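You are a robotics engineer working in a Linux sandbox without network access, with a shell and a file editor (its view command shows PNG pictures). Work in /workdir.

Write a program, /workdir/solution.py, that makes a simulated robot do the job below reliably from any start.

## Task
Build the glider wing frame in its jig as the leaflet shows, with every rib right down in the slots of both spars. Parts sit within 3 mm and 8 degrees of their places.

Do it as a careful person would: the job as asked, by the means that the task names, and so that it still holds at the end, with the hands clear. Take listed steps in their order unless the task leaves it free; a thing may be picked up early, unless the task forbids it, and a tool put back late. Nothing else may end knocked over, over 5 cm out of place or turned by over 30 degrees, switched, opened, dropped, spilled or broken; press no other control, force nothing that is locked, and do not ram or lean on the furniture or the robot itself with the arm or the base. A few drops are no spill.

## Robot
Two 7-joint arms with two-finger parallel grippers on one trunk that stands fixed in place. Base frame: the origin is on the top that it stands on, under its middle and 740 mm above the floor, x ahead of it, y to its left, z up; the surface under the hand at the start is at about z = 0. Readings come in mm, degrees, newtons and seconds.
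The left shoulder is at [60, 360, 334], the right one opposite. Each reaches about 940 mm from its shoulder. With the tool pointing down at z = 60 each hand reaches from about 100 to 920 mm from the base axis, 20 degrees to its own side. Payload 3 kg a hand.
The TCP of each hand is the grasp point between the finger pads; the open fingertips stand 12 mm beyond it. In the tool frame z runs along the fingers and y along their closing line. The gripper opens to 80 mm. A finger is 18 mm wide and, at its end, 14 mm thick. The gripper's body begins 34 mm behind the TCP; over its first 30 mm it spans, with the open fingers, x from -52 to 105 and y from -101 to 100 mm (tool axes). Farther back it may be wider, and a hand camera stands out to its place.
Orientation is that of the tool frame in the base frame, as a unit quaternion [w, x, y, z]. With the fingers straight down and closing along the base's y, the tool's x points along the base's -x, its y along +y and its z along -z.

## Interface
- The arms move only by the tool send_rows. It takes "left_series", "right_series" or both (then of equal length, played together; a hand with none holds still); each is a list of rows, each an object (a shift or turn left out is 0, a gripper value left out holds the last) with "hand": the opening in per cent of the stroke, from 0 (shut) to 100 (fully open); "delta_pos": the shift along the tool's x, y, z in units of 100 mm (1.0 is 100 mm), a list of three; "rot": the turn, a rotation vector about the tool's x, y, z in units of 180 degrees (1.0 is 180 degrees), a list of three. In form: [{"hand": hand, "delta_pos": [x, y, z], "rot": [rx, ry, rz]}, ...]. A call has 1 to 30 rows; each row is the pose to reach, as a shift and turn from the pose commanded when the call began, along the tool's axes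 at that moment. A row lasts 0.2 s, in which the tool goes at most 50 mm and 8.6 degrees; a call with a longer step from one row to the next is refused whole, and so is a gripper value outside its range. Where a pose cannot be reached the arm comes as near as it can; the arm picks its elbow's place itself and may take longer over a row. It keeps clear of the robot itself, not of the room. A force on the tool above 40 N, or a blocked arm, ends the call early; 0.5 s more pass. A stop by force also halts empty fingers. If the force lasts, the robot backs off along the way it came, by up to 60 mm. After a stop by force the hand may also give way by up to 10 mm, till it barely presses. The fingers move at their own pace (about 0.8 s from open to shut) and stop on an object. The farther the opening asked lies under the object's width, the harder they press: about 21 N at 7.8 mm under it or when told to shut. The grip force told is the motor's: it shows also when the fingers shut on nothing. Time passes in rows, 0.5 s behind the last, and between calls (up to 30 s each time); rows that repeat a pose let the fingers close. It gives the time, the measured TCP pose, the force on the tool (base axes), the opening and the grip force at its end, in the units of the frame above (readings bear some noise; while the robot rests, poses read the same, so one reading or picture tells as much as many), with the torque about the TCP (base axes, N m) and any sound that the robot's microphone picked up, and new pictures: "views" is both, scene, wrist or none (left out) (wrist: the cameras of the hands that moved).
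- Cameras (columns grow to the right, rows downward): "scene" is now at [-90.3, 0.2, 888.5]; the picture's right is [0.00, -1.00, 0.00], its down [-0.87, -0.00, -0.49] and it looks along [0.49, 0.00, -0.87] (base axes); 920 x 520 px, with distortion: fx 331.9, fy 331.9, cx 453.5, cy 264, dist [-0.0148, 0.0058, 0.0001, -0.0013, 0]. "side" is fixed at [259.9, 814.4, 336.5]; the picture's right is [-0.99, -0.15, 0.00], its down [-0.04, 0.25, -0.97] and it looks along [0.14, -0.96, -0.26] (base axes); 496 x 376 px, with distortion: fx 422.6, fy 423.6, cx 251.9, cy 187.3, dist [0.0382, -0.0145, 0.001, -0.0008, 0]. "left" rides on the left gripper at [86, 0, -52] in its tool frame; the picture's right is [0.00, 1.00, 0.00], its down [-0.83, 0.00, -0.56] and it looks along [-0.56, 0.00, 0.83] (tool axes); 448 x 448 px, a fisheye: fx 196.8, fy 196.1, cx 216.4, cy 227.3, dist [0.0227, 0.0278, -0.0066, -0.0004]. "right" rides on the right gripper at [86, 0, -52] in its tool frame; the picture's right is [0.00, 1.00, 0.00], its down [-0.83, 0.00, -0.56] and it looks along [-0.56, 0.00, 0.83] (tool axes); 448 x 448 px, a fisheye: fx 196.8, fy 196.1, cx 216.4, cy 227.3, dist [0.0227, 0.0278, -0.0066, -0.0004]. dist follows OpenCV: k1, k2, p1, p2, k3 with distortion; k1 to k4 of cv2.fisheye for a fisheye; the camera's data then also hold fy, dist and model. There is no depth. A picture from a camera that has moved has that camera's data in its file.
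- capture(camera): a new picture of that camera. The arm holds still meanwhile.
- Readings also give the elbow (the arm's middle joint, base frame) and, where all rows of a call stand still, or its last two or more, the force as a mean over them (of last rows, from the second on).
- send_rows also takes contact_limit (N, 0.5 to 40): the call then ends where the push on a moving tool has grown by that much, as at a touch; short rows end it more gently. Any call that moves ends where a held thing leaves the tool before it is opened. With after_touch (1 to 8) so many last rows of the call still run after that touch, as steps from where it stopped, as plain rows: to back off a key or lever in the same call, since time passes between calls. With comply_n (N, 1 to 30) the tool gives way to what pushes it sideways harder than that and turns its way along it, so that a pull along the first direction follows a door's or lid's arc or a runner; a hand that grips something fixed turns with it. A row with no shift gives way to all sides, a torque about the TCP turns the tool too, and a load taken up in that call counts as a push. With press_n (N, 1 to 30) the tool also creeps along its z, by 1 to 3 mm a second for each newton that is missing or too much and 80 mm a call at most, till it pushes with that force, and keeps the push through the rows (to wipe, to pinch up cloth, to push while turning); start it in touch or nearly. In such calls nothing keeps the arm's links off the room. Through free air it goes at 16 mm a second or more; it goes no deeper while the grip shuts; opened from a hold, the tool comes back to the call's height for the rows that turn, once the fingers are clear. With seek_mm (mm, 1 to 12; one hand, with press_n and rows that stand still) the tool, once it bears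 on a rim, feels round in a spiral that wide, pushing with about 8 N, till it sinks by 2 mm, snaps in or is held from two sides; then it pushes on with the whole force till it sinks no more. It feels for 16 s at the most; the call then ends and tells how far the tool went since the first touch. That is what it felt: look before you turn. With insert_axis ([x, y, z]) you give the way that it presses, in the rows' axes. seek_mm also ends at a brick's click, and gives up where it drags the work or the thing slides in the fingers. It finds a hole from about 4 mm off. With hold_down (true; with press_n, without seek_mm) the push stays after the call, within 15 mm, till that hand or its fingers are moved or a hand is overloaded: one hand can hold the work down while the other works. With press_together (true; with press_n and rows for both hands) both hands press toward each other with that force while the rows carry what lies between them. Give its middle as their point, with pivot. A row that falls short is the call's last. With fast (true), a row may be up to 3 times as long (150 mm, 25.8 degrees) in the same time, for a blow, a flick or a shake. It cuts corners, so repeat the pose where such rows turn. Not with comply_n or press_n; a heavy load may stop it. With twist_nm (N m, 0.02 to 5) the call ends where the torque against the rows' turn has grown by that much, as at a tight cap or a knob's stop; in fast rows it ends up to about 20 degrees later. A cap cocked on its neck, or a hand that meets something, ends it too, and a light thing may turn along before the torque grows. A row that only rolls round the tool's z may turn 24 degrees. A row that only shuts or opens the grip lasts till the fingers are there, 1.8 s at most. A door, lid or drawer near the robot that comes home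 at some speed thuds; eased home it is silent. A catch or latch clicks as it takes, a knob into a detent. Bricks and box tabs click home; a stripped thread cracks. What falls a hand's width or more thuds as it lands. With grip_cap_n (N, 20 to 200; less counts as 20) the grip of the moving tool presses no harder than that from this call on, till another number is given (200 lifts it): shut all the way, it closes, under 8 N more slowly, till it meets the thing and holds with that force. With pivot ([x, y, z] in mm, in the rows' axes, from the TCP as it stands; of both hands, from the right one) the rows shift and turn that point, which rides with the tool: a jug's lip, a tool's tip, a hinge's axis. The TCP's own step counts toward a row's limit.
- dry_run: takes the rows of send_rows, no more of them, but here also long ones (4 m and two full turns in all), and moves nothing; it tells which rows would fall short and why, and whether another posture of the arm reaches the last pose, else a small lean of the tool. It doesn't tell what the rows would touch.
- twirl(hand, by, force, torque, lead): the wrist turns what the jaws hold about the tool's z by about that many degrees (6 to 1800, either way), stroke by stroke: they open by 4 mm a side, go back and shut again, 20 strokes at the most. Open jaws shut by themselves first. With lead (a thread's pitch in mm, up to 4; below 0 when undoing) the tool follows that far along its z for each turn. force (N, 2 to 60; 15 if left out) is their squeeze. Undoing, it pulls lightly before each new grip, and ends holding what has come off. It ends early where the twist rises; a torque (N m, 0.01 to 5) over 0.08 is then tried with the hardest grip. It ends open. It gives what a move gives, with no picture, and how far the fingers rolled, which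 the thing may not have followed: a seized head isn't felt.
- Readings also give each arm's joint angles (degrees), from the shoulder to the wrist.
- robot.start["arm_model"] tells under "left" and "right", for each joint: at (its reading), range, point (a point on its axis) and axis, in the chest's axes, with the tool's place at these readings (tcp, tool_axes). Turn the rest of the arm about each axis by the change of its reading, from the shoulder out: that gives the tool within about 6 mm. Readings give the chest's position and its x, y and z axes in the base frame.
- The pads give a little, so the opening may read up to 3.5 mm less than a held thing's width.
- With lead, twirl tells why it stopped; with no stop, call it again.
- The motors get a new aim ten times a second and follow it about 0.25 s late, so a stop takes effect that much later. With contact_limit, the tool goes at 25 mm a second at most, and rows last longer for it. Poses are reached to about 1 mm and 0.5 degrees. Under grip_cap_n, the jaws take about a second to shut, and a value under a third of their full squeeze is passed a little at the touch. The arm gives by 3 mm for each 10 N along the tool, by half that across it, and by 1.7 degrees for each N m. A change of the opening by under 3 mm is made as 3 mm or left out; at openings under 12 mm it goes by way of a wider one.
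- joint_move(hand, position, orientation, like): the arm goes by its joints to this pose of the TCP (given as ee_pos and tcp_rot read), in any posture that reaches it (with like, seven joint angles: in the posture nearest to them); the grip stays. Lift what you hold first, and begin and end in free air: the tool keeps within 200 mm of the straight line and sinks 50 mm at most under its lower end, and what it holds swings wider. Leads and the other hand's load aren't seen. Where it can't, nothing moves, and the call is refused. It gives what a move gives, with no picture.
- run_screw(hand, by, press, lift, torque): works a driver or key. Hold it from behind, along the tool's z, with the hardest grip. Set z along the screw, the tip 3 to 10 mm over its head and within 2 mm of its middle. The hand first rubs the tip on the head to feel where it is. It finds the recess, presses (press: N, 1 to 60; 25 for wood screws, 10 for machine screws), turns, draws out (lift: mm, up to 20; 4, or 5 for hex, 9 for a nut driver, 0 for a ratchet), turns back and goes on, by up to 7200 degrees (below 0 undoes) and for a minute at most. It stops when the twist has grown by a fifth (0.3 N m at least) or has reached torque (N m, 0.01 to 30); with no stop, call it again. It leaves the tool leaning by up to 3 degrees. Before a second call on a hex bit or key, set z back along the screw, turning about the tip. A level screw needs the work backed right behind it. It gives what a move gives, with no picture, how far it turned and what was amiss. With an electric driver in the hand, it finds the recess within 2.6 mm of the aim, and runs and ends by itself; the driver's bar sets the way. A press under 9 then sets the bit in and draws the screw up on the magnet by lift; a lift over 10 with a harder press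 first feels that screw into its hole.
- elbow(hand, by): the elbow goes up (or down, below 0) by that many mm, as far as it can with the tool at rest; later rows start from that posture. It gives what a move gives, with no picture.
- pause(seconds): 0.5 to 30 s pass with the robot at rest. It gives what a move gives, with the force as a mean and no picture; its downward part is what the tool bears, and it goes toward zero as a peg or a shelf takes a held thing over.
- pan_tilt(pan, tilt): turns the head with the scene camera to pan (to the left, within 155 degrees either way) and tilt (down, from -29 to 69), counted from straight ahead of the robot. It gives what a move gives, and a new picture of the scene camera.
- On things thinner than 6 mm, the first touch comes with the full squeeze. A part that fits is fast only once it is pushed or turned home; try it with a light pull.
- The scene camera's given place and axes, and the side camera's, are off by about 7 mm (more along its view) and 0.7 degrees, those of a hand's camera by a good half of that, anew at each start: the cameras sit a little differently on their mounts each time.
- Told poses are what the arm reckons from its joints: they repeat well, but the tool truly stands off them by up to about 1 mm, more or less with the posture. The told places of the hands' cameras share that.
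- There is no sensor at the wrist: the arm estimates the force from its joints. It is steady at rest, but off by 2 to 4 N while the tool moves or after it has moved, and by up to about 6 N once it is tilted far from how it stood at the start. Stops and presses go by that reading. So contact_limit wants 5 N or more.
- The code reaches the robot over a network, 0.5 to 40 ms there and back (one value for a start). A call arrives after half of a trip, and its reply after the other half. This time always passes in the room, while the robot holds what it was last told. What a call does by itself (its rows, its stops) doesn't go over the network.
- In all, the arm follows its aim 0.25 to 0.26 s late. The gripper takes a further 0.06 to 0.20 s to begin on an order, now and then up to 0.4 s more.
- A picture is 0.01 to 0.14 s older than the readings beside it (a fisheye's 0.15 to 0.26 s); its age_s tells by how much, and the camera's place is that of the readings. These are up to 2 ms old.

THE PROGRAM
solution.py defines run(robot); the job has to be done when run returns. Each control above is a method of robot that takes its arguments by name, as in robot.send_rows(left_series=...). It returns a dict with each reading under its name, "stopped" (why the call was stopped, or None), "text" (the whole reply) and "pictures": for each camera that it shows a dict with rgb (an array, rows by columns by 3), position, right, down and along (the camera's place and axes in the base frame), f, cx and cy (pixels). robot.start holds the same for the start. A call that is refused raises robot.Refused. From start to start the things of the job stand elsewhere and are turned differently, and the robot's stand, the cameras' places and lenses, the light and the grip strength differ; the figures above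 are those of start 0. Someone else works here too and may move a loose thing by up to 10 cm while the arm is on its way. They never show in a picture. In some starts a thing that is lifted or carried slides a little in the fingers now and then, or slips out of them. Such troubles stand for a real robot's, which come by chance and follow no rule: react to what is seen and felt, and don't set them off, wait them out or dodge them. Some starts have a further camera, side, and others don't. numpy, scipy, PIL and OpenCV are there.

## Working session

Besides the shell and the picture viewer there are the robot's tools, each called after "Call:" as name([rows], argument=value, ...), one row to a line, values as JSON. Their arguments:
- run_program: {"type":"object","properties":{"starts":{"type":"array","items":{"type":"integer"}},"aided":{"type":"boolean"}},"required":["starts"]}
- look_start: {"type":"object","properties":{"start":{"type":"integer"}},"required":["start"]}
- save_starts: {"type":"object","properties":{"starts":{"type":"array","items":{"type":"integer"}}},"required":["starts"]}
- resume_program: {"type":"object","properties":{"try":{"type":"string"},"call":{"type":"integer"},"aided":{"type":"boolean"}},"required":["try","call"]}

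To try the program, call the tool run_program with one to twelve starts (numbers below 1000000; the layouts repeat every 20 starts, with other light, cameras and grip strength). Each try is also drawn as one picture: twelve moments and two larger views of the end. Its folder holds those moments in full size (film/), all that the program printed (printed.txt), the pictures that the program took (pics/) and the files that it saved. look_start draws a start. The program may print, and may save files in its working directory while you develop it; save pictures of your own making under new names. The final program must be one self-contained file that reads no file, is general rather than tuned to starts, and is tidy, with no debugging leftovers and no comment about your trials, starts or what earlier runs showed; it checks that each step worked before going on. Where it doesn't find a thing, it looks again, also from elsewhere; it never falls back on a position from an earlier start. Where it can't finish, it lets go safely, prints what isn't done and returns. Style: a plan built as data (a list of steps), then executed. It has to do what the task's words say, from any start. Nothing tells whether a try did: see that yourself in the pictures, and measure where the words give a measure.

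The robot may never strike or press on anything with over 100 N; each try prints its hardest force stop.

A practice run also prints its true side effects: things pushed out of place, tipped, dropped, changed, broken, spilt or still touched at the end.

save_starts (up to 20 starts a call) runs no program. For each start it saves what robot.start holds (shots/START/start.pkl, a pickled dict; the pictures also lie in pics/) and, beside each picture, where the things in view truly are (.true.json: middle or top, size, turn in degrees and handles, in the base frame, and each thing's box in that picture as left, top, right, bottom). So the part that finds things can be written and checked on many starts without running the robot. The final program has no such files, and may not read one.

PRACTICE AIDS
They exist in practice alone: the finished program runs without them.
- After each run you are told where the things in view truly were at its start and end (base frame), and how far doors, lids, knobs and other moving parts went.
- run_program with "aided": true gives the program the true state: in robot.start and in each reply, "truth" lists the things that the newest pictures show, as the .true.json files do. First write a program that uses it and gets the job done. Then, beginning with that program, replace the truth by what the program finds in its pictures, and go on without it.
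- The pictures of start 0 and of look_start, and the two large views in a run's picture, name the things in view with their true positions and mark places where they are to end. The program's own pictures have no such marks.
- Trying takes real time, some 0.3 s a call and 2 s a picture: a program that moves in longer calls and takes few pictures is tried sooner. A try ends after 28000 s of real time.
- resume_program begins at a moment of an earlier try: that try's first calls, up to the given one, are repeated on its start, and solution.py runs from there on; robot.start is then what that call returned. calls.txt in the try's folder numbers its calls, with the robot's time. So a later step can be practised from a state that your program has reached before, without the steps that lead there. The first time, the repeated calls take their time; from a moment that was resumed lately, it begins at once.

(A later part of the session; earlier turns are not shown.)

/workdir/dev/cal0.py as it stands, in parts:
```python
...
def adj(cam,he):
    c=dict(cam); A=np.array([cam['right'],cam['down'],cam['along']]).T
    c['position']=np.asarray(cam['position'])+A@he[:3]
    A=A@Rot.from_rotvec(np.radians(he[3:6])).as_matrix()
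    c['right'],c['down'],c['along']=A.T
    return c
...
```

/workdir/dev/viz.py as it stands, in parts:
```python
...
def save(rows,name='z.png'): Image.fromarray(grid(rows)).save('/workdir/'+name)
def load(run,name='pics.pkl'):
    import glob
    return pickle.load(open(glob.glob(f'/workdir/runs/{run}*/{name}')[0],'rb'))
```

Call:
resume_program(try="runs/007_start0", call=65, aided=true)

```text
start 0: the program ran to its end; ended at 241 s after 96 calls; force stops 0; side effects: none; picture: runs/013_start0/film.png
truly, at the start (base frame, mm): main spar middle [521.0, -55.0, 20.0], turned -90.0 degrees; rear spar middle [485.0, -55.0, 17.0], turned -90.0 degrees; wing rib middle [367.0, 290.0, 22.0], turned -90.0 degrees; wing rib middle [375.0, 245.0, 24.0], turned -90.0 degrees; wing rib middle [371.0, 200.0, 23.0], turned -90.0 degrees; wing rib middle [371.0, -310.0, 23.0], turned -90.0 degrees; wing rib middle [367.0, -355.0, 22.0], turned -90.0 degrees; wing rib middle [375.0, -400.0, 24.0], turned -90.0 degrees; carbon tube middle [449.0, -55.0, 14.0], turned -90.0 degrees; servo saddle middle [614.0, -390.0, 20.0], turned -166.0 degrees; leaflet middle [649.0, -71.0, 133.0], turned -90.0 degrees; balsa carton middle [500.0, 420.0, 30.0], turned 0.0 degrees; film carton middle [500.0, -530.0, 30.0], turned 180.0 degrees
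truly, at the end (base frame, mm): main spar middle [256.0, -56.0, 19.0], turned -90.0 degrees; rear spar middle [317.0, -55.0, 16.0], turned -90.0 degrees; wing rib middle [289.0, 94.0, 29.0], turned -90.0 degrees; wing rib middle [296.0, -26.0, 27.0], turned -90.0 degrees; wing rib middle [293.0, 34.0, 30.0], turned -89.0 degrees; wing rib middle [292.0, -145.0, 26.0], turned -90.0 degrees; wing rib middle [287.0, -205.0, 28.0], turned -89.0 degrees; wing rib middle [295.0, -85.0, 25.0], turned -90.0 degrees; carbon tube middle [449.0, -55.0, 14.0], turned -90.0 degrees; servo saddle middle [614.0, -390.0, 20.0], turned -166.0 degrees; film carton middle [500.0, -530.0, 30.0], turned 180.0 degrees; balsa carton middle [500.0, 420.0, 30.0], turned 0.0 degrees; leaflet middle [649.0, -71.0, 133.0], turned -90.0 degrees; clip-in motor middle [376.0, 666.0, 35.0], turned -90.0 degrees
--- 0.9 4 1.25 0 0 [ 0.3  0.1 22.5]
15.4/5 11.4/8 7.6/12 4.3/15 [296.0, -26.0, 29.0] 2 [9.0, 48.0] [(19.0, 1), (16.0, 0)]
free [296.0, -26.0, 28.0] 2 [9.0, 48.0] [(19.0, 1), (16.0, 0)]
--- 0.9 4 1.25 0 0 [ 0.2 -0.4 22.5]
14.4/2 10.1/5 7.5/11 1.3/8 [296.0, -85.0, 27.0] 1 [9.0, 44.0] [(19.0, 1), (16.0, 0)]
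free [296.0, -85.0, 27.0] 1 [9.0, 44.0] [(19.0, 1), (16.0, 0)]
--- 1.3 4 1.25 0.5 -0.5 [ 0.5 -0.4 23.1]
15.6/4 10.6/6 7.5/10 5.8/20 [292.0, 34.0, 30.0] 4 [9.0, 51.0] [(19.0, 3), (16.0, 1)]
free [292.0, 34.0, 30.0] 4 [9.0, 51.0] [(19.0, 3), (16.0, 0)]
--- 1.3 4 2.5 0.5 0.5 [ 0.7  0.  23.2]
14.7/7 10.0/8 6.4/13 3.8/25 [291.0, -144.0, 29.0] 3 [9.0, 48.0] [(19.0, 2), (16.0, 2)]
free [291.0, -144.0, 29.0] 3 [9.0, 49.0] [(19.0, 2), (16.0, 0)]
--- 0.9 6 1.25 0 -0.5 [ 0.4 -0.5 23.1]
15.5/7 10.3/7 7.1/9 5.5/22 [288.0, 94.0, 29.0] 4 [9.0, 48.0] [(19.0, 2), (16.0, 0)]
free [288.0, 94.0, 29.0] 5 [9.0, 49.0] [(19.0, 2), (16.0, 0)]
--- 0.9 4 2.5 -0.5 0 [-0.4 -0.3 23.3]
15.3/6 10.0/3 6.2/8 4.7/22 [287.0, -205.0, 28.0] 1 [13.0, 43.0] [(19.0, 7), (16.0, 0)]
free [287.0, -205.0, 28.0] 1 [13.0, 43.0] [(19.0, 7), (16.0, 0)]
```

```bash
cd /workdir
cat > dev/core.py <<'EOF'
import cv2
import numpy as np
from scipy.spatial.transform import Rotation

X, Y, Z = np.eye(3)


def turn(axis, degrees):
    return Rotation.from_rotvec(np.radians(degrees) * np.asarray(axis, float)).as_matrix()


def unit(v):
    return v / (np.linalg.norm(v, axis=-1, keepdims=True) + 1e-12)


class Pose:
    """A rigid motion: first the turn R, then the shift p."""

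    def __init__(self, p=(0, 0, 0), R=np.eye(3)):
        self.p, self.R = np.array(p, float), np.array(R, float)

    def __call__(self, points):
        return np.asarray(points, float) @ self.R.T + self.p

    def __mul__(self, other):
        return Pose(self(other.p), self.R @ other.R)

    def inv(self):
        return Pose(-self.R.T @ self.p, self.R.T)

    def shifted(self, by):
        return Pose(self.p + by, self.R)

    def nudged(self, step):
        """Moved along and about its own axes: three shifts (mm), three turns (degrees)."""
        return self * Pose(step[:3], Rotation.from_rotvec(np.radians(step[3:6])).as_matrix())

    def to(self, other):
        """The step for nudged() that leads to the other pose."""
        d = self.inv() * other
        return np.r_[d.p, np.degrees(Rotation.from_matrix(d.R).as_rotvec())]

    @property
    def yaw(self):
        return float(np.degrees(np.arctan2(self.R[1, 0], self.R[0, 0])))


class View:
    """A picture with its lens and the camera's pose (axes: right, down, along)."""

    def __init__(self, picture, pose=None):
        self.pose = pose or Pose(picture['position'], np.c_[picture['right'], picture['down'], picture['along']])
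        self.focal = np.array([picture['f'], picture.get('fy', picture['f'])])
        self.centre = np.array([picture['cx'], picture['cy']])
        self.dist = np.asarray(picture['dist'], float)
        self.fisheye = picture.get('model') == 'fisheye'
        self.rgb = np.asarray(picture['rgb'], np.float32)
        self.smooth = cv2.GaussianBlur(self.rgb, (0, 0), 0.7)
        self.hand = None

    def project(self, points):
        x, y, z = np.moveaxis(self.pose.inv()(points), -1, 0)
        k = self.dist
        if self.fisheye:
            r = np.hypot(x, y) + 1e-9
            t = np.minimum(np.arctan2(r, z), 1.6)
            s = t * (1 + t**2 * (k[0] + t**2 * (k[1] + t**2 * (k[2] + t**2 * k[3])))) / r
            u, v = x * s, y * s
        else:
            z = np.maximum(z, 1.0)
            x, y = x / z, y / z
            r2 = x * x + y * y
            s = 1 + r2 * (k[0] + r2 * (k[1] + r2 * k[4]))
            u = x * s + 2 * k[2] * x * y + k[3] * (r2 + 2 * x * x)
            v = y * s + k[2] * (r2 + 2 * y * y) + 2 * k[3] * x * y
        return np.stack([u, v], -1) * self.focal + self.centre

    def inside(self, pixels):
        h, w = self.rgb.shape[:2]
        ok = (pixels > 3).all(-1) & (pixels < (w - 4, h - 4)).all(-1)
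        return ok & (np.linalg.norm(pixels - self.centre, axis=-1) < 1.1 * self.focal[0]) if self.fisheye else ok

    def read(self, pixels, image=None):
        """The image's values at these pixels, in the pixels' shape."""
        image = self.smooth if image is None else image
        flat = pixels.reshape(-1, 2).astype(np.float32)
        grid = np.resize(flat, (len(flat) // 1024 + 1, 1024, 2))
        values = cv2.remap(image, grid, None, cv2.INTER_LINEAR, borderMode=cv2.BORDER_REPLICATE)
        return values.reshape(grid.shape[0] * 1024, -1)[:len(flat)].reshape(pixels.shape[:-1] + image.shape[2:])


class Prism:
    """An outline in the x-z plane (counter-clockwise), drawn out along y from y0 to y1."""

    def __init__(self, outline, y0, y1):
        self.outline, self.y0, self.y1 = np.array(outline, float), y0, y1
        self.low = self.outline.min(0) - 1
        self.mask = np.zeros((np.ceil((self.outline.max(0) + 1 - self.low) * 4).astype(int))[::-1], np.uint8)
        cv2.fillPoly(self.mask, [np.round((self.outline - self.low) * 64).astype(np.int32)], 1, shift=4)
        self.mask = cv2.erode(self.mask, np.ones((3, 3), np.uint8))

    def blocks(self, start, end):
        """Which of the sight lines from the points start to the point end pass through it."""
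        low = np.array([self.low[0] + 1, self.y0 + 0.2, self.low[1] + 1])
        high = np.array([self.outline[:, 0].max(), self.y1 - 0.2, self.outline[:, 1].max()])
        way = end - start
        way = np.where(np.abs(way) < 1e-6, 1e-6, way)
        a, b = (low - start) / way, (high - start) / way
        enter, leave = np.minimum(a, b).max(1).clip(0), np.maximum(a, b).min(1).clip(None, 1)
        hit = enter < leave
        if hit.any():
            t = enter[hit, None] + (leave - enter)[hit, None] * np.linspace(0, 1, 24)
            cell = np.round(((start[hit, None] + way[hit, None] * t[..., None])[..., ::2] - self.low) * 4).astype(int)
            hit[hit] = self.mask[cell[..., 1], cell[..., 0]].any(1)
        return hit

    def edges(self, spacing):
        """Points on the edges, each with the edge's direction and the normals of its two faces."""
        corners = np.insert(self.outline, 1, 0, axis=1)
        sides = np.roll(corners, -1, 0) - corners
        normals = np.cross(Y, unit(sides))
        rows = []
        for corner, side, normal, before in zip(corners, sides, normals, np.roll(normals, 1, 0)):
            n = int(round(np.linalg.norm(side) / spacing))
            for t in (np.arange(n) + 0.5) / max(n, 1):
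                rows += [(corner + t * side + y * Y, unit(side), normal, s * Y) for y, s in ((self.y0, -1), (self.y1, 1))]
            n = max(3, int(round((self.y1 - self.y0) / spacing)))
            rows += [(corner + y * Y, Y, normal, before) for y in np.linspace(self.y0, self.y1, n + 2)[1:-1]]
        return np.array(rows)


def box(x0, x1, y0, y1, z0, z1):
    return Prism([(x0, z0), (x1, z0), (x1, z1), (x0, z1)], y0, y1)


class Shape:
    def __init__(self, *prisms, spacing=2.5):
        self.prisms = prisms
        self.points, self.along, self.face_a, self.face_b = np.concatenate([p.edges(spacing) for p in prisms]).transpose(1, 0, 2)


def hidden(points, eye, bodies):
    """Which points are hidden from the eye by the bodies, a list of (shape, pose)."""
    out = np.zeros(len(points), bool)
    for shape, pose in bodies:
        back = pose.inv()
        for prism in shape.prisms:
            out |= prism.blocks(back(points), back(eye))
    return out


def seen_edges(shape, pose, view, others):
    """Indices of the edge points that the view shows, and which of them lie on the silhouette."""
    sight = unit(pose.inv()(view.pose.p) - shape.points)
    a, b = (sight * shape.face_a).sum(1), (sight * shape.face_b).sum(1)
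    rim = (a > 0) != (b > 0)
    crease = (np.minimum(a, b) > 0.2) & ((shape.face_a * shape.face_b).sum(1) < 0.6)
    across = np.abs((sight * shape.along).sum(1)) < 0.97
    index = np.flatnonzero((rim | crease) & across & view.inside(view.project(pose(shape.points))))
    covers = [(shape, pose)] + list(others) + ([view.hand] if view.hand else [])
    index = index[~hidden(pose(shape.points[index] + 0.4 * sight[index]), view.pose.p, covers)]
    return index, rim[index]


def image_normals(view, points, along):
    pixels = view.project(points)
    tangent = unit(view.project(points + 0.2 * along) - pixels)
    return pixels, np.stack([-tangent[..., 1], tangent[..., 0]], -1)


def find_edges(view, pixels, normals, reach):
    """Offset (px) and strength of the best colour edge along each normal."""
    steps = np.arange(-reach - 1.0, reach + 1.01, 0.5)
    line = view.read(pixels[:, None] + normals[:, None] * steps[:, None])
    slope = np.linalg.norm(line[:, 2:] - line[:, :-2], axis=2)
    mid = slope[:, 1:-1]
    peak = (mid >= slope[:, :-2]) & (mid >= slope[:, 2:])
    best = (peak * np.sqrt(mid) * np.exp(-0.5 * (steps[2:-2] / reach) ** 2)).argmax(1)
    rows = np.arange(len(pixels))
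    left, top, right = (slope[rows, best + i] for i in range(3))
    offset = steps[2 + best] + 0.25 * ((left - right) / (left - 2 * top + right - 1e-6)).clip(-1, 1)
    return offset, top * peak[rows, best]


def refine(shape, pose, views, others, freedom, reaches=(3, 2, 2, 1.5, 1.5)):
    """Fits the shape's edges to the views. freedom: how far each of the six steps may be off.

    Returns the pose and the share of the silhouette that lies on edges of the pictures.
    """
    first, freedom = pose, np.maximum(np.asarray(freedom, float), 1e-3)
    share = 0.0
    for reach in reaches:
        slopes, offsets, strengths, rims = [], [], [], []
        for view in views:
            index, rim = seen_edges(shape, pose, view, others)
            points = shape.points[index]
            pixels, normals = image_normals(view, pose(points), shape.along[index] @ pose.R.T)
            offset, strength = find_edges(view, pixels, normals, reach)
            slopes.append(np.stack([((view.project(pose.nudged(0.01 * e)(points)) - pixels) * normals).sum(1) / 0.01 for e in np.eye(6)], 1))
            offsets.append(offset), strengths.append(strength), rims.append(rim)
        slope, offset, strength, rim = map(np.concatenate, (slopes, offsets, strengths, rims))
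        if rim.sum() < 12:
            return pose, 0.0
        step, drift = np.zeros(6), first.to(pose)
        for _ in range(4):
            miss = offset - slope @ step
            weight = ((strength - 2) / 8).clip(0, 1) / (1 + (miss / (0.25 * reach)) ** 2) ** 2
            step = np.linalg.solve((slope.T * weight) @ slope + np.diag(freedom**-2), (slope.T * weight) @ offset - drift / freedom**2)
        pose = pose.nudged(step)
        share = float(((np.abs(miss) < 0.8) & (strength > 3))[rim].mean())
    return pose, share


def slot(at, width, mouth, floor, lead=1.2):
    """Outline of a slot with a chamfered mouth, as met when going round the part."""
    s = np.sign(floor - mouth)
    return [(at - s * (width / 2 + lead), mouth), (at - s * width / 2, mouth + 2 * s), (at - s * width / 2, floor),
            (at + s * width / 2, floor), (at + s * width / 2, mouth + 2 * s), (at + s * (width / 2 + lead), mouth)]


STATIONS = (-150, -90, -30, 30, 90, 150)
SPAR_PITCH, TUBE_AT, TUBE_SEAT = 62.0, 22.0, 19.0


def spar_shape(height):
    slots = [p for at in STATIONS[::-1] for p in slot(at, 6.4, height, height / 2)]
    return Shape(Prism([(-170, 0), (170, 0), (170, height)] + slots + [(-170, height)], -2.5, 2.5))


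def rib_shape(chord, height, upper=None, lower=None):
    """Origin: on the flat underside, at the main spar's notch."""
    s = np.array([0, .004, .012, .025, .05, .08, .12, .17, .23, .3, .37, .45, .55, .65, .75, .85, .93, 1])
    t = (0.2969 * s**0.5 - 0.126 * s - 0.3516 * s**2 + 0.2843 * s**3 - 0.1015 * s**4) / 0.1
    x = (s - 0.3) * chord
    top = np.where(s < 0.3, 0.3 + 0.7 * np.sqrt(np.abs(1 - (1 - s / 0.3) ** 2)), 0.03 + 0.97 * t) * height
    under = [(a, 0.3 * height * (1 - np.sqrt(1 - (1 - b / 0.17) ** 2))) for a, b in zip(x, s) if 0 < b < 0.18]
    notch = slot(TUBE_AT, 8.6, float(np.interp(TUBE_AT, x, top)), TUBE_SEAT, 0.8)
    back = [(a, b) for a, b in zip(x, top) if a > TUBE_AT + 7][::-1]
    front = [(a, b) for a, b in zip(x, top) if a < TUBE_AT - 7][::-1]
    return Shape(Prism(under + slot(0, 5.4, 0, 10) + slot(SPAR_PITCH, 5.4, 0, 7) + [(x[-1], 0)] + back + notch + front, -3, 3))


def hand_shape(gap):
    """Palm and fingers in the tool frame, a little generous."""
    fingers = [box(-11, 11, *sorted((s * (gap / 2 - 0.3), s * (gap / 2 + 17))), -10, 13.5) for s in (-1, 1)]
    roots = [box(-12, 12, *sorted((s * (gap / 2 + 1), s * (gap / 2 + 28))), -36, -9) for s in (-1, 1)]
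    return Shape(box(-30, 26, -104, 104, -110, -31), *fingers, *roots, spacing=100)
EOF
cat > dev/t1.py <<'EOF'
import pickle, sys, time
from viz import load, save, up
import cal0
from core import *
np.set_printoptions(suppress=True,linewidth=170,precision=2)
he={s:pickle.load(open(f'/workdir/dev/he0{s}.pkl','rb')) for s in('left','right')}
def V(c,side,gap):
    c2=cal0.adj(c,he[side]); c2['position']=c2['position']-dict(left=[.13,1.1,.72],right=[-1.95,.8,-.2])[side]
    v=View(c2); v.hand=(hand_shape(gap),Pose(c['tcp'],c['R'])); return v
def draw(v,items,k=3,gain=1.3,crop=None):
    im=np.clip(cv2.resize(v.rgb,None,fx=k,fy=k,interpolation=cv2.INTER_CUBIC)*gain,0,255).astype(np.uint8)
    for i,(sh,po) in enumerate(items):
        idx,rim=seen_edges(sh,po,v,items[:i]+items[i+1:])
        for (u,w),r in zip((v.project(po(sh.points[idx]))+.5)*k-.5,rim): cv2.circle(im,(int(u*16),int(w*16)),16,(255,0,255) if r else (0,255,255),-1,cv2.LINE_AA,4)
    if crop: im=im[crop[0]*k:crop[1]*k,crop[2]*k:crop[3]*k]
    return im[::-1,::-1] if v.fisheye else im
MS,RS=spar_shape(20),spar_shape(14); RIB={'o':rib_shape(200,31),'w':rib_shape(180,29),'b':rib_shape(160,27)}
if __name__=='__main__':
    p7=load('007'); p6=load('006')
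    v=V(p7['rib30'],'left',6)
    items=[(MS,Pose((255,-55,9),turn(Z,90))),(RS,Pose((317,-55,9),turn(Z,90))),(RIB['o'],Pose((254.5,-25,34)))]
    for i in range(3):
        t=time.time(); po,sh=refine(*items[i],[v],items[:i]+items[i+1:],[2,2,2,2,2,2] if i==2 else [2,2,0,0,0,1]); print(items[i][1].to(po),sh,time.time()-t); items[i]=(items[i][0],po)
    v2=V(p6['ribside'],'left',80); it2=[(RIB['w'],Pose((335,200,8))),(RIB['o'],Pose((335,245,8)))]
    save([[draw(v,items,3,1.1,(30,380,0,448))],[draw(v2,it2,4,1.1,(190,330,50,380))]])
EOF
cp dev/t1.py dev/vz.py; cd dev; python3 t1.py
```

```text
[ 0.8  -0.2   0.   -0.   -0.    0.03] 0.8661710037174721 0.014362335205078125
[-0.   -0.1  -0.   -0.    0.    0.04] 0.8310344827586207 0.013636589050292969
[ 0.57 -0.08  1.49 -0.52  0.22 -0.23] 0.9647058823529412 0.008501768112182617
```

View /workdir/z.png

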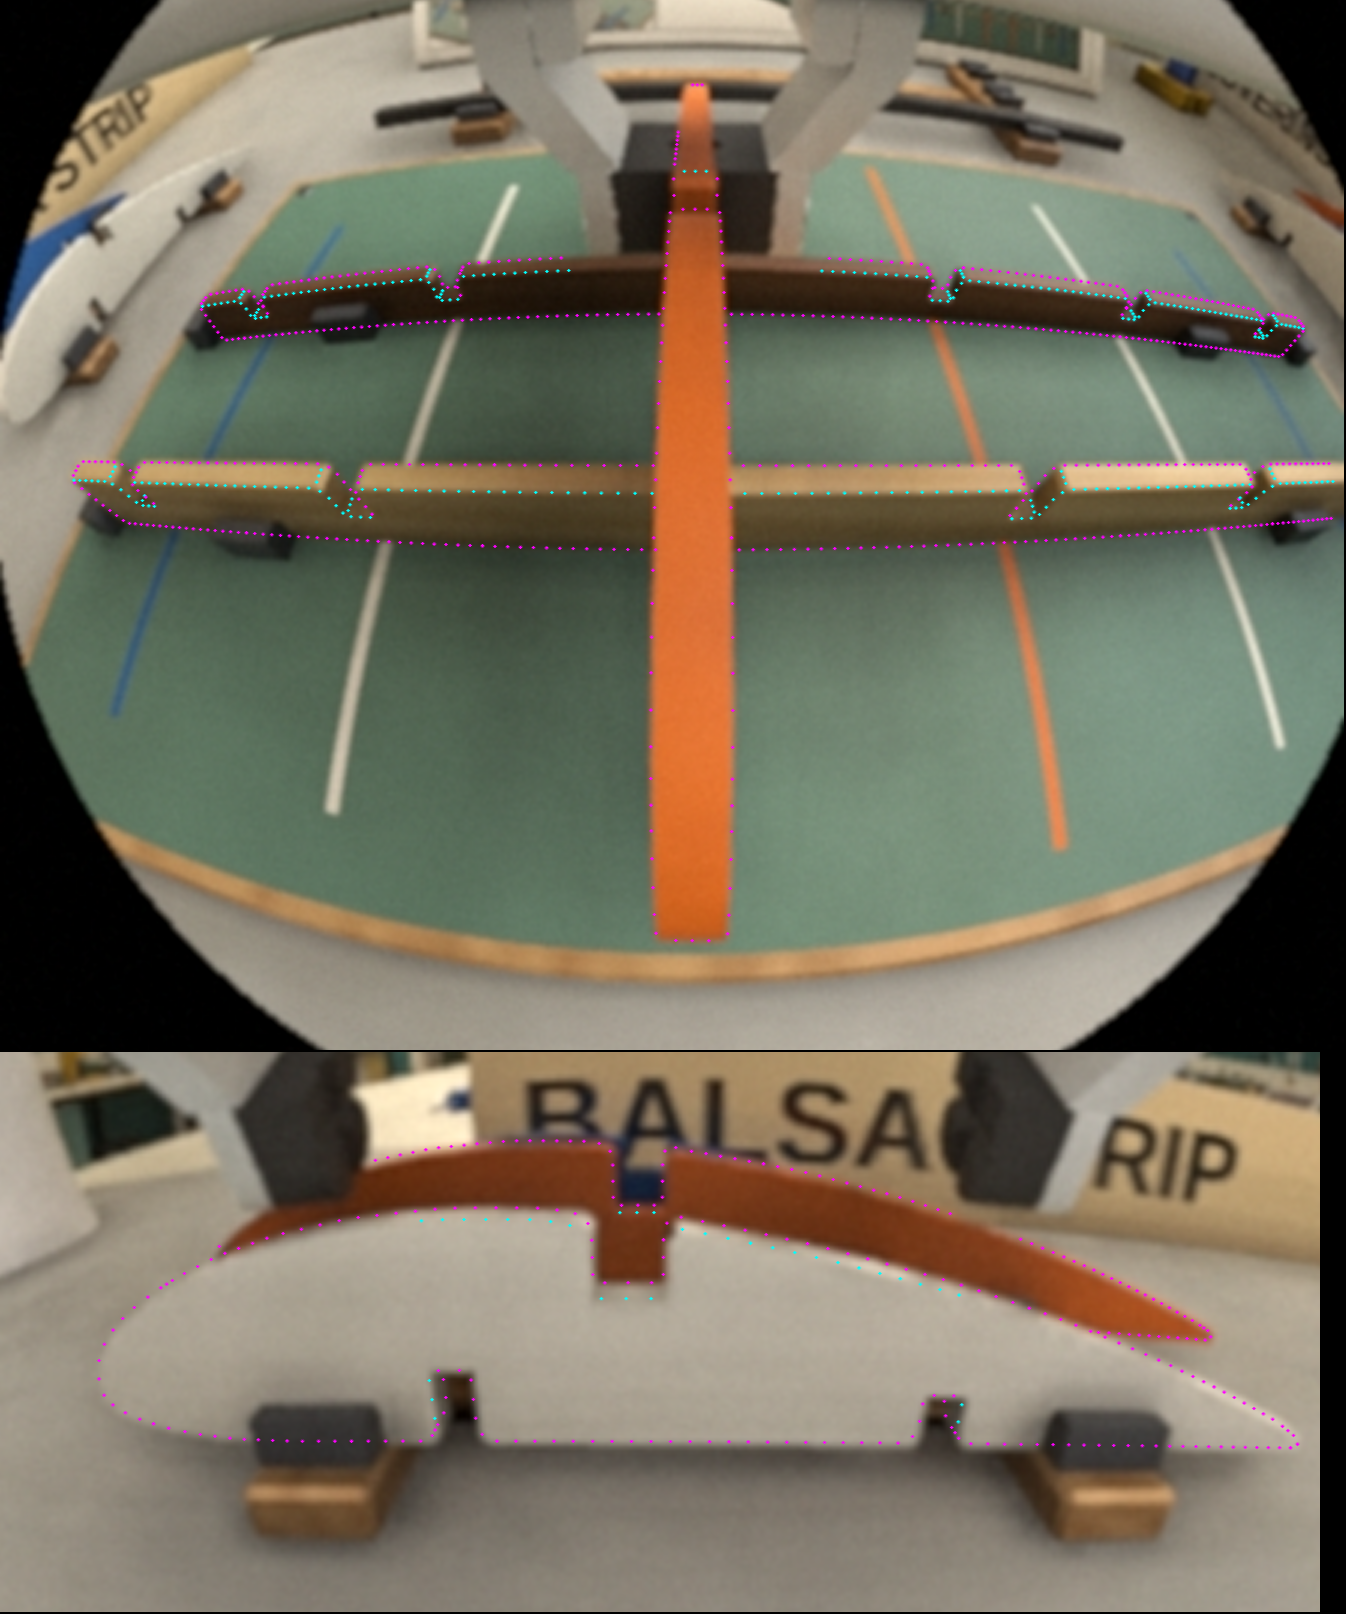

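```bash
cd /workdir; ls; ls dev runs; cat dev/lib0.py
```

```text
all.png
dev
pics
runs
shots
solution.py
start0
z.png
z2.png
dev:
cal0.py
core.py
he0L.pkl
he0left.pkl
he0right.pkl
lib0.py
t1.py
viz.py
vz.py

runs:
002_start1
003_start0
004_start0
005_start0
006_start0
007_start0
008_start0
009_start0
010_start0
011_start0
012_start0
013_start0
import numpy as np, cv2, pickle
from scipy.spatial.transform import Rotation as Rot

DOWN = np.array([[-1., 0, 0], [0, 1, 0], [0, 0, -1]])
def rot(axis, deg):
    return Rot.from_euler(axis, deg, degrees=True).as_matrix()
def quat_R(q):
    return Rot.from_quat([q[1], q[2], q[3], q[0]]).as_matrix()

def project(cam, P):
    P = np.asarray(P, float)
    d = P - np.asarray(cam['position'])
    x, y, z = d @ np.asarray(cam['right']), d @ np.asarray(cam['down']), d @ np.asarray(cam['along'])
    k = cam['dist']
    if cam['model'] == 'fisheye':
        r = np.hypot(x, y) + 1e-9
        t = np.arctan2(r, z); t2 = t * t
        s = t * (1 + t2 * (k[0] + t2 * (k[1] + t2 * (k[2] + t2 * k[3])))) / r
        u, v = x * s, y * s
    else:
        x, y = x / z, y / z
        r2 = x * x + y * y
        s = 1 + r2 * (k[0] + r2 * (k[1] + r2 * k[4]))
        u = x * s + 2 * k[2] * x * y + k[3] * (r2 + 2 * x * x)
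        v = y * s + k[2] * (r2 + 2 * y * y) + 2 * k[3] * x * y
    return np.stack([cam['cx'] + cam['f'] * u, cam['cy'] + cam['fy'] * v], -1)

def ray(cam, uv):
    uv = np.asarray(uv, float)
    u, v = (uv[..., 0] - cam['cx']) / cam['f'], (uv[..., 1] - cam['cy']) / cam['fy']
    k = cam['dist']
    if cam['model'] == 'fisheye':
        r = np.hypot(u, v) + 1e-12; t = r.copy()
        for _ in range(12):
            t2 = t * t
            t = r / (1 + t2 * (k[0] + t2 * (k[1] + t2 * (k[2] + t2 * k[3]))))
        x, y, z = u / r * np.sin(t), v / r * np.sin(t), np.cos(t)
    else:
        x, y = u.copy(), v.copy()
        for _ in range(12):
            r2 = x * x + y * y
            s = 1 + r2 * (k[0] + r2 * (k[1] + r2 * k[4]))
            x, y = (u - 2 * k[2] * x * y - k[3] * (r2 + 2 * x * x)) / s, (v - k[2] * (r2 + 2 * y * y) - 2 * k[3] * x * y) / s
        z = np.ones_like(x)
    d = x[..., None] * np.asarray(cam['right']) + y[..., None] * np.asarray(cam['down']) + z[..., None] * np.asarray(cam['along'])
    return d / np.linalg.norm(d, axis=-1, keepdims=True)

def hit(cam, uv, axis, val):
    d = ray(cam, uv); p = np.asarray(cam['position'])
    return p + d * ((val - p[axis]) / d[..., axis])[..., None]

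def ortho(cam, o, eu, ev, w, h, s):
    u, v = np.meshgrid(np.arange(int(w * s)) / s, np.arange(int(h * s)) / s)
    P = np.asarray(o, float) + u[..., None] * np.asarray(eu, float) + v[..., None] * np.asarray(ev, float)
    m = project(cam, P).astype(np.float32)
    return cv2.remap(cam['rgb'], m[..., 0], m[..., 1], cv2.INTER_CUBIC)

def tri(obs):
    A = np.zeros((3, 3)); b = np.zeros(3)
    for cam, uv in obs:
        d = ray(cam, np.array(uv, float)); M = np.eye(3) - np.outer(d, d)
        A += M; b += M @ np.asarray(cam['position'])
    return np.linalg.solve(A, b)

class Arm:
    def __init__(s, robot, side):
        s.robot, s.side = robot, side
        s.read(robot.start); s.p, s.R = s.mp.copy(), s.mR.copy()
    def read(s, r):
        s.mp = np.array(r[s.side + '_ee_pos'], float); s.mR = quat_R(r[s.side + '_tcp_rot'])
        s.force = np.array(r[s.side + '_force']); s.gap = r[s.side + '_finger_gap']; s.last = r
    def move(s, p=None, R=None, hand=None, step=40., ang=8., hold=0, verbose=True, **kw):
        p = s.p if p is None else np.array(p, float); R = s.R if R is None else R
        while True:
            d = s.R.T @ (p - s.p); rv = Rot.from_matrix(s.R.T @ R).as_rotvec()
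            n = max(1, int(np.ceil(max(np.linalg.norm(d) / step, np.degrees(np.linalg.norm(rv)) / ang))))
            fr = [(i + 1) / n for i in range(n)] + [1.] * hold
            part = fr[:30]
            rows = [dict(delta_pos=list(d * f / 100), rot=list(rv * f / np.pi), **({} if hand is None else {'hand': hand / 0.8})) for f in part]
            r = s.robot.send_rows(**{s.side + '_series': rows}, **kw)
            s.read(r)
            s.p = s.p + s.R @ d * part[-1]; s.R = s.R @ Rot.from_rotvec(rv * part[-1]).as_matrix()
            if verbose:
                print(s.side, 't', r['t'], 'cmd', s.p.round(1), 'err', (s.mp - s.p).round(2), np.degrees(Rot.from_matrix(s.mR @ s.R.T).as_rotvec()).round(2), 'F', s.force, 'gap', s.gap, r['stopped'] or '')
            if r['stopped']:
                s.p, s.R = s.mp.copy(), s.mR.copy()
                return r
            if len(fr) <= 30:
                if 'contact_limit' not in kw and np.linalg.norm(d) > 1.5 and np.linalg.norm(s.mp - s.p) < 2.5: s.p = s.p + 0.4 * (s.mp - s.p)
                return r
    def snap(s):
        e0 = s.mp - s.p
        s.read(s.robot.pause(seconds=0.6))
        r = s.robot.capture(camera=s.side)
        r['pictures'][s.side]['errs'] = (e0, s.mp - s.p)
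        c = r['pictures'][s.side]; c['tcp'] = s.mp.copy(); c['R'] = s.mR.copy()
        return c
    def cam_to(s, c, R, **kw):
        return s.move(np.array(c, float) - R @ np.array([86., 0, -52]), R, **kw)

def ori(yaw, pitch=0, roll=0):
    return rot('z', yaw) @ rot('y', pitch) @ rot('x', roll) @ DOWN
```

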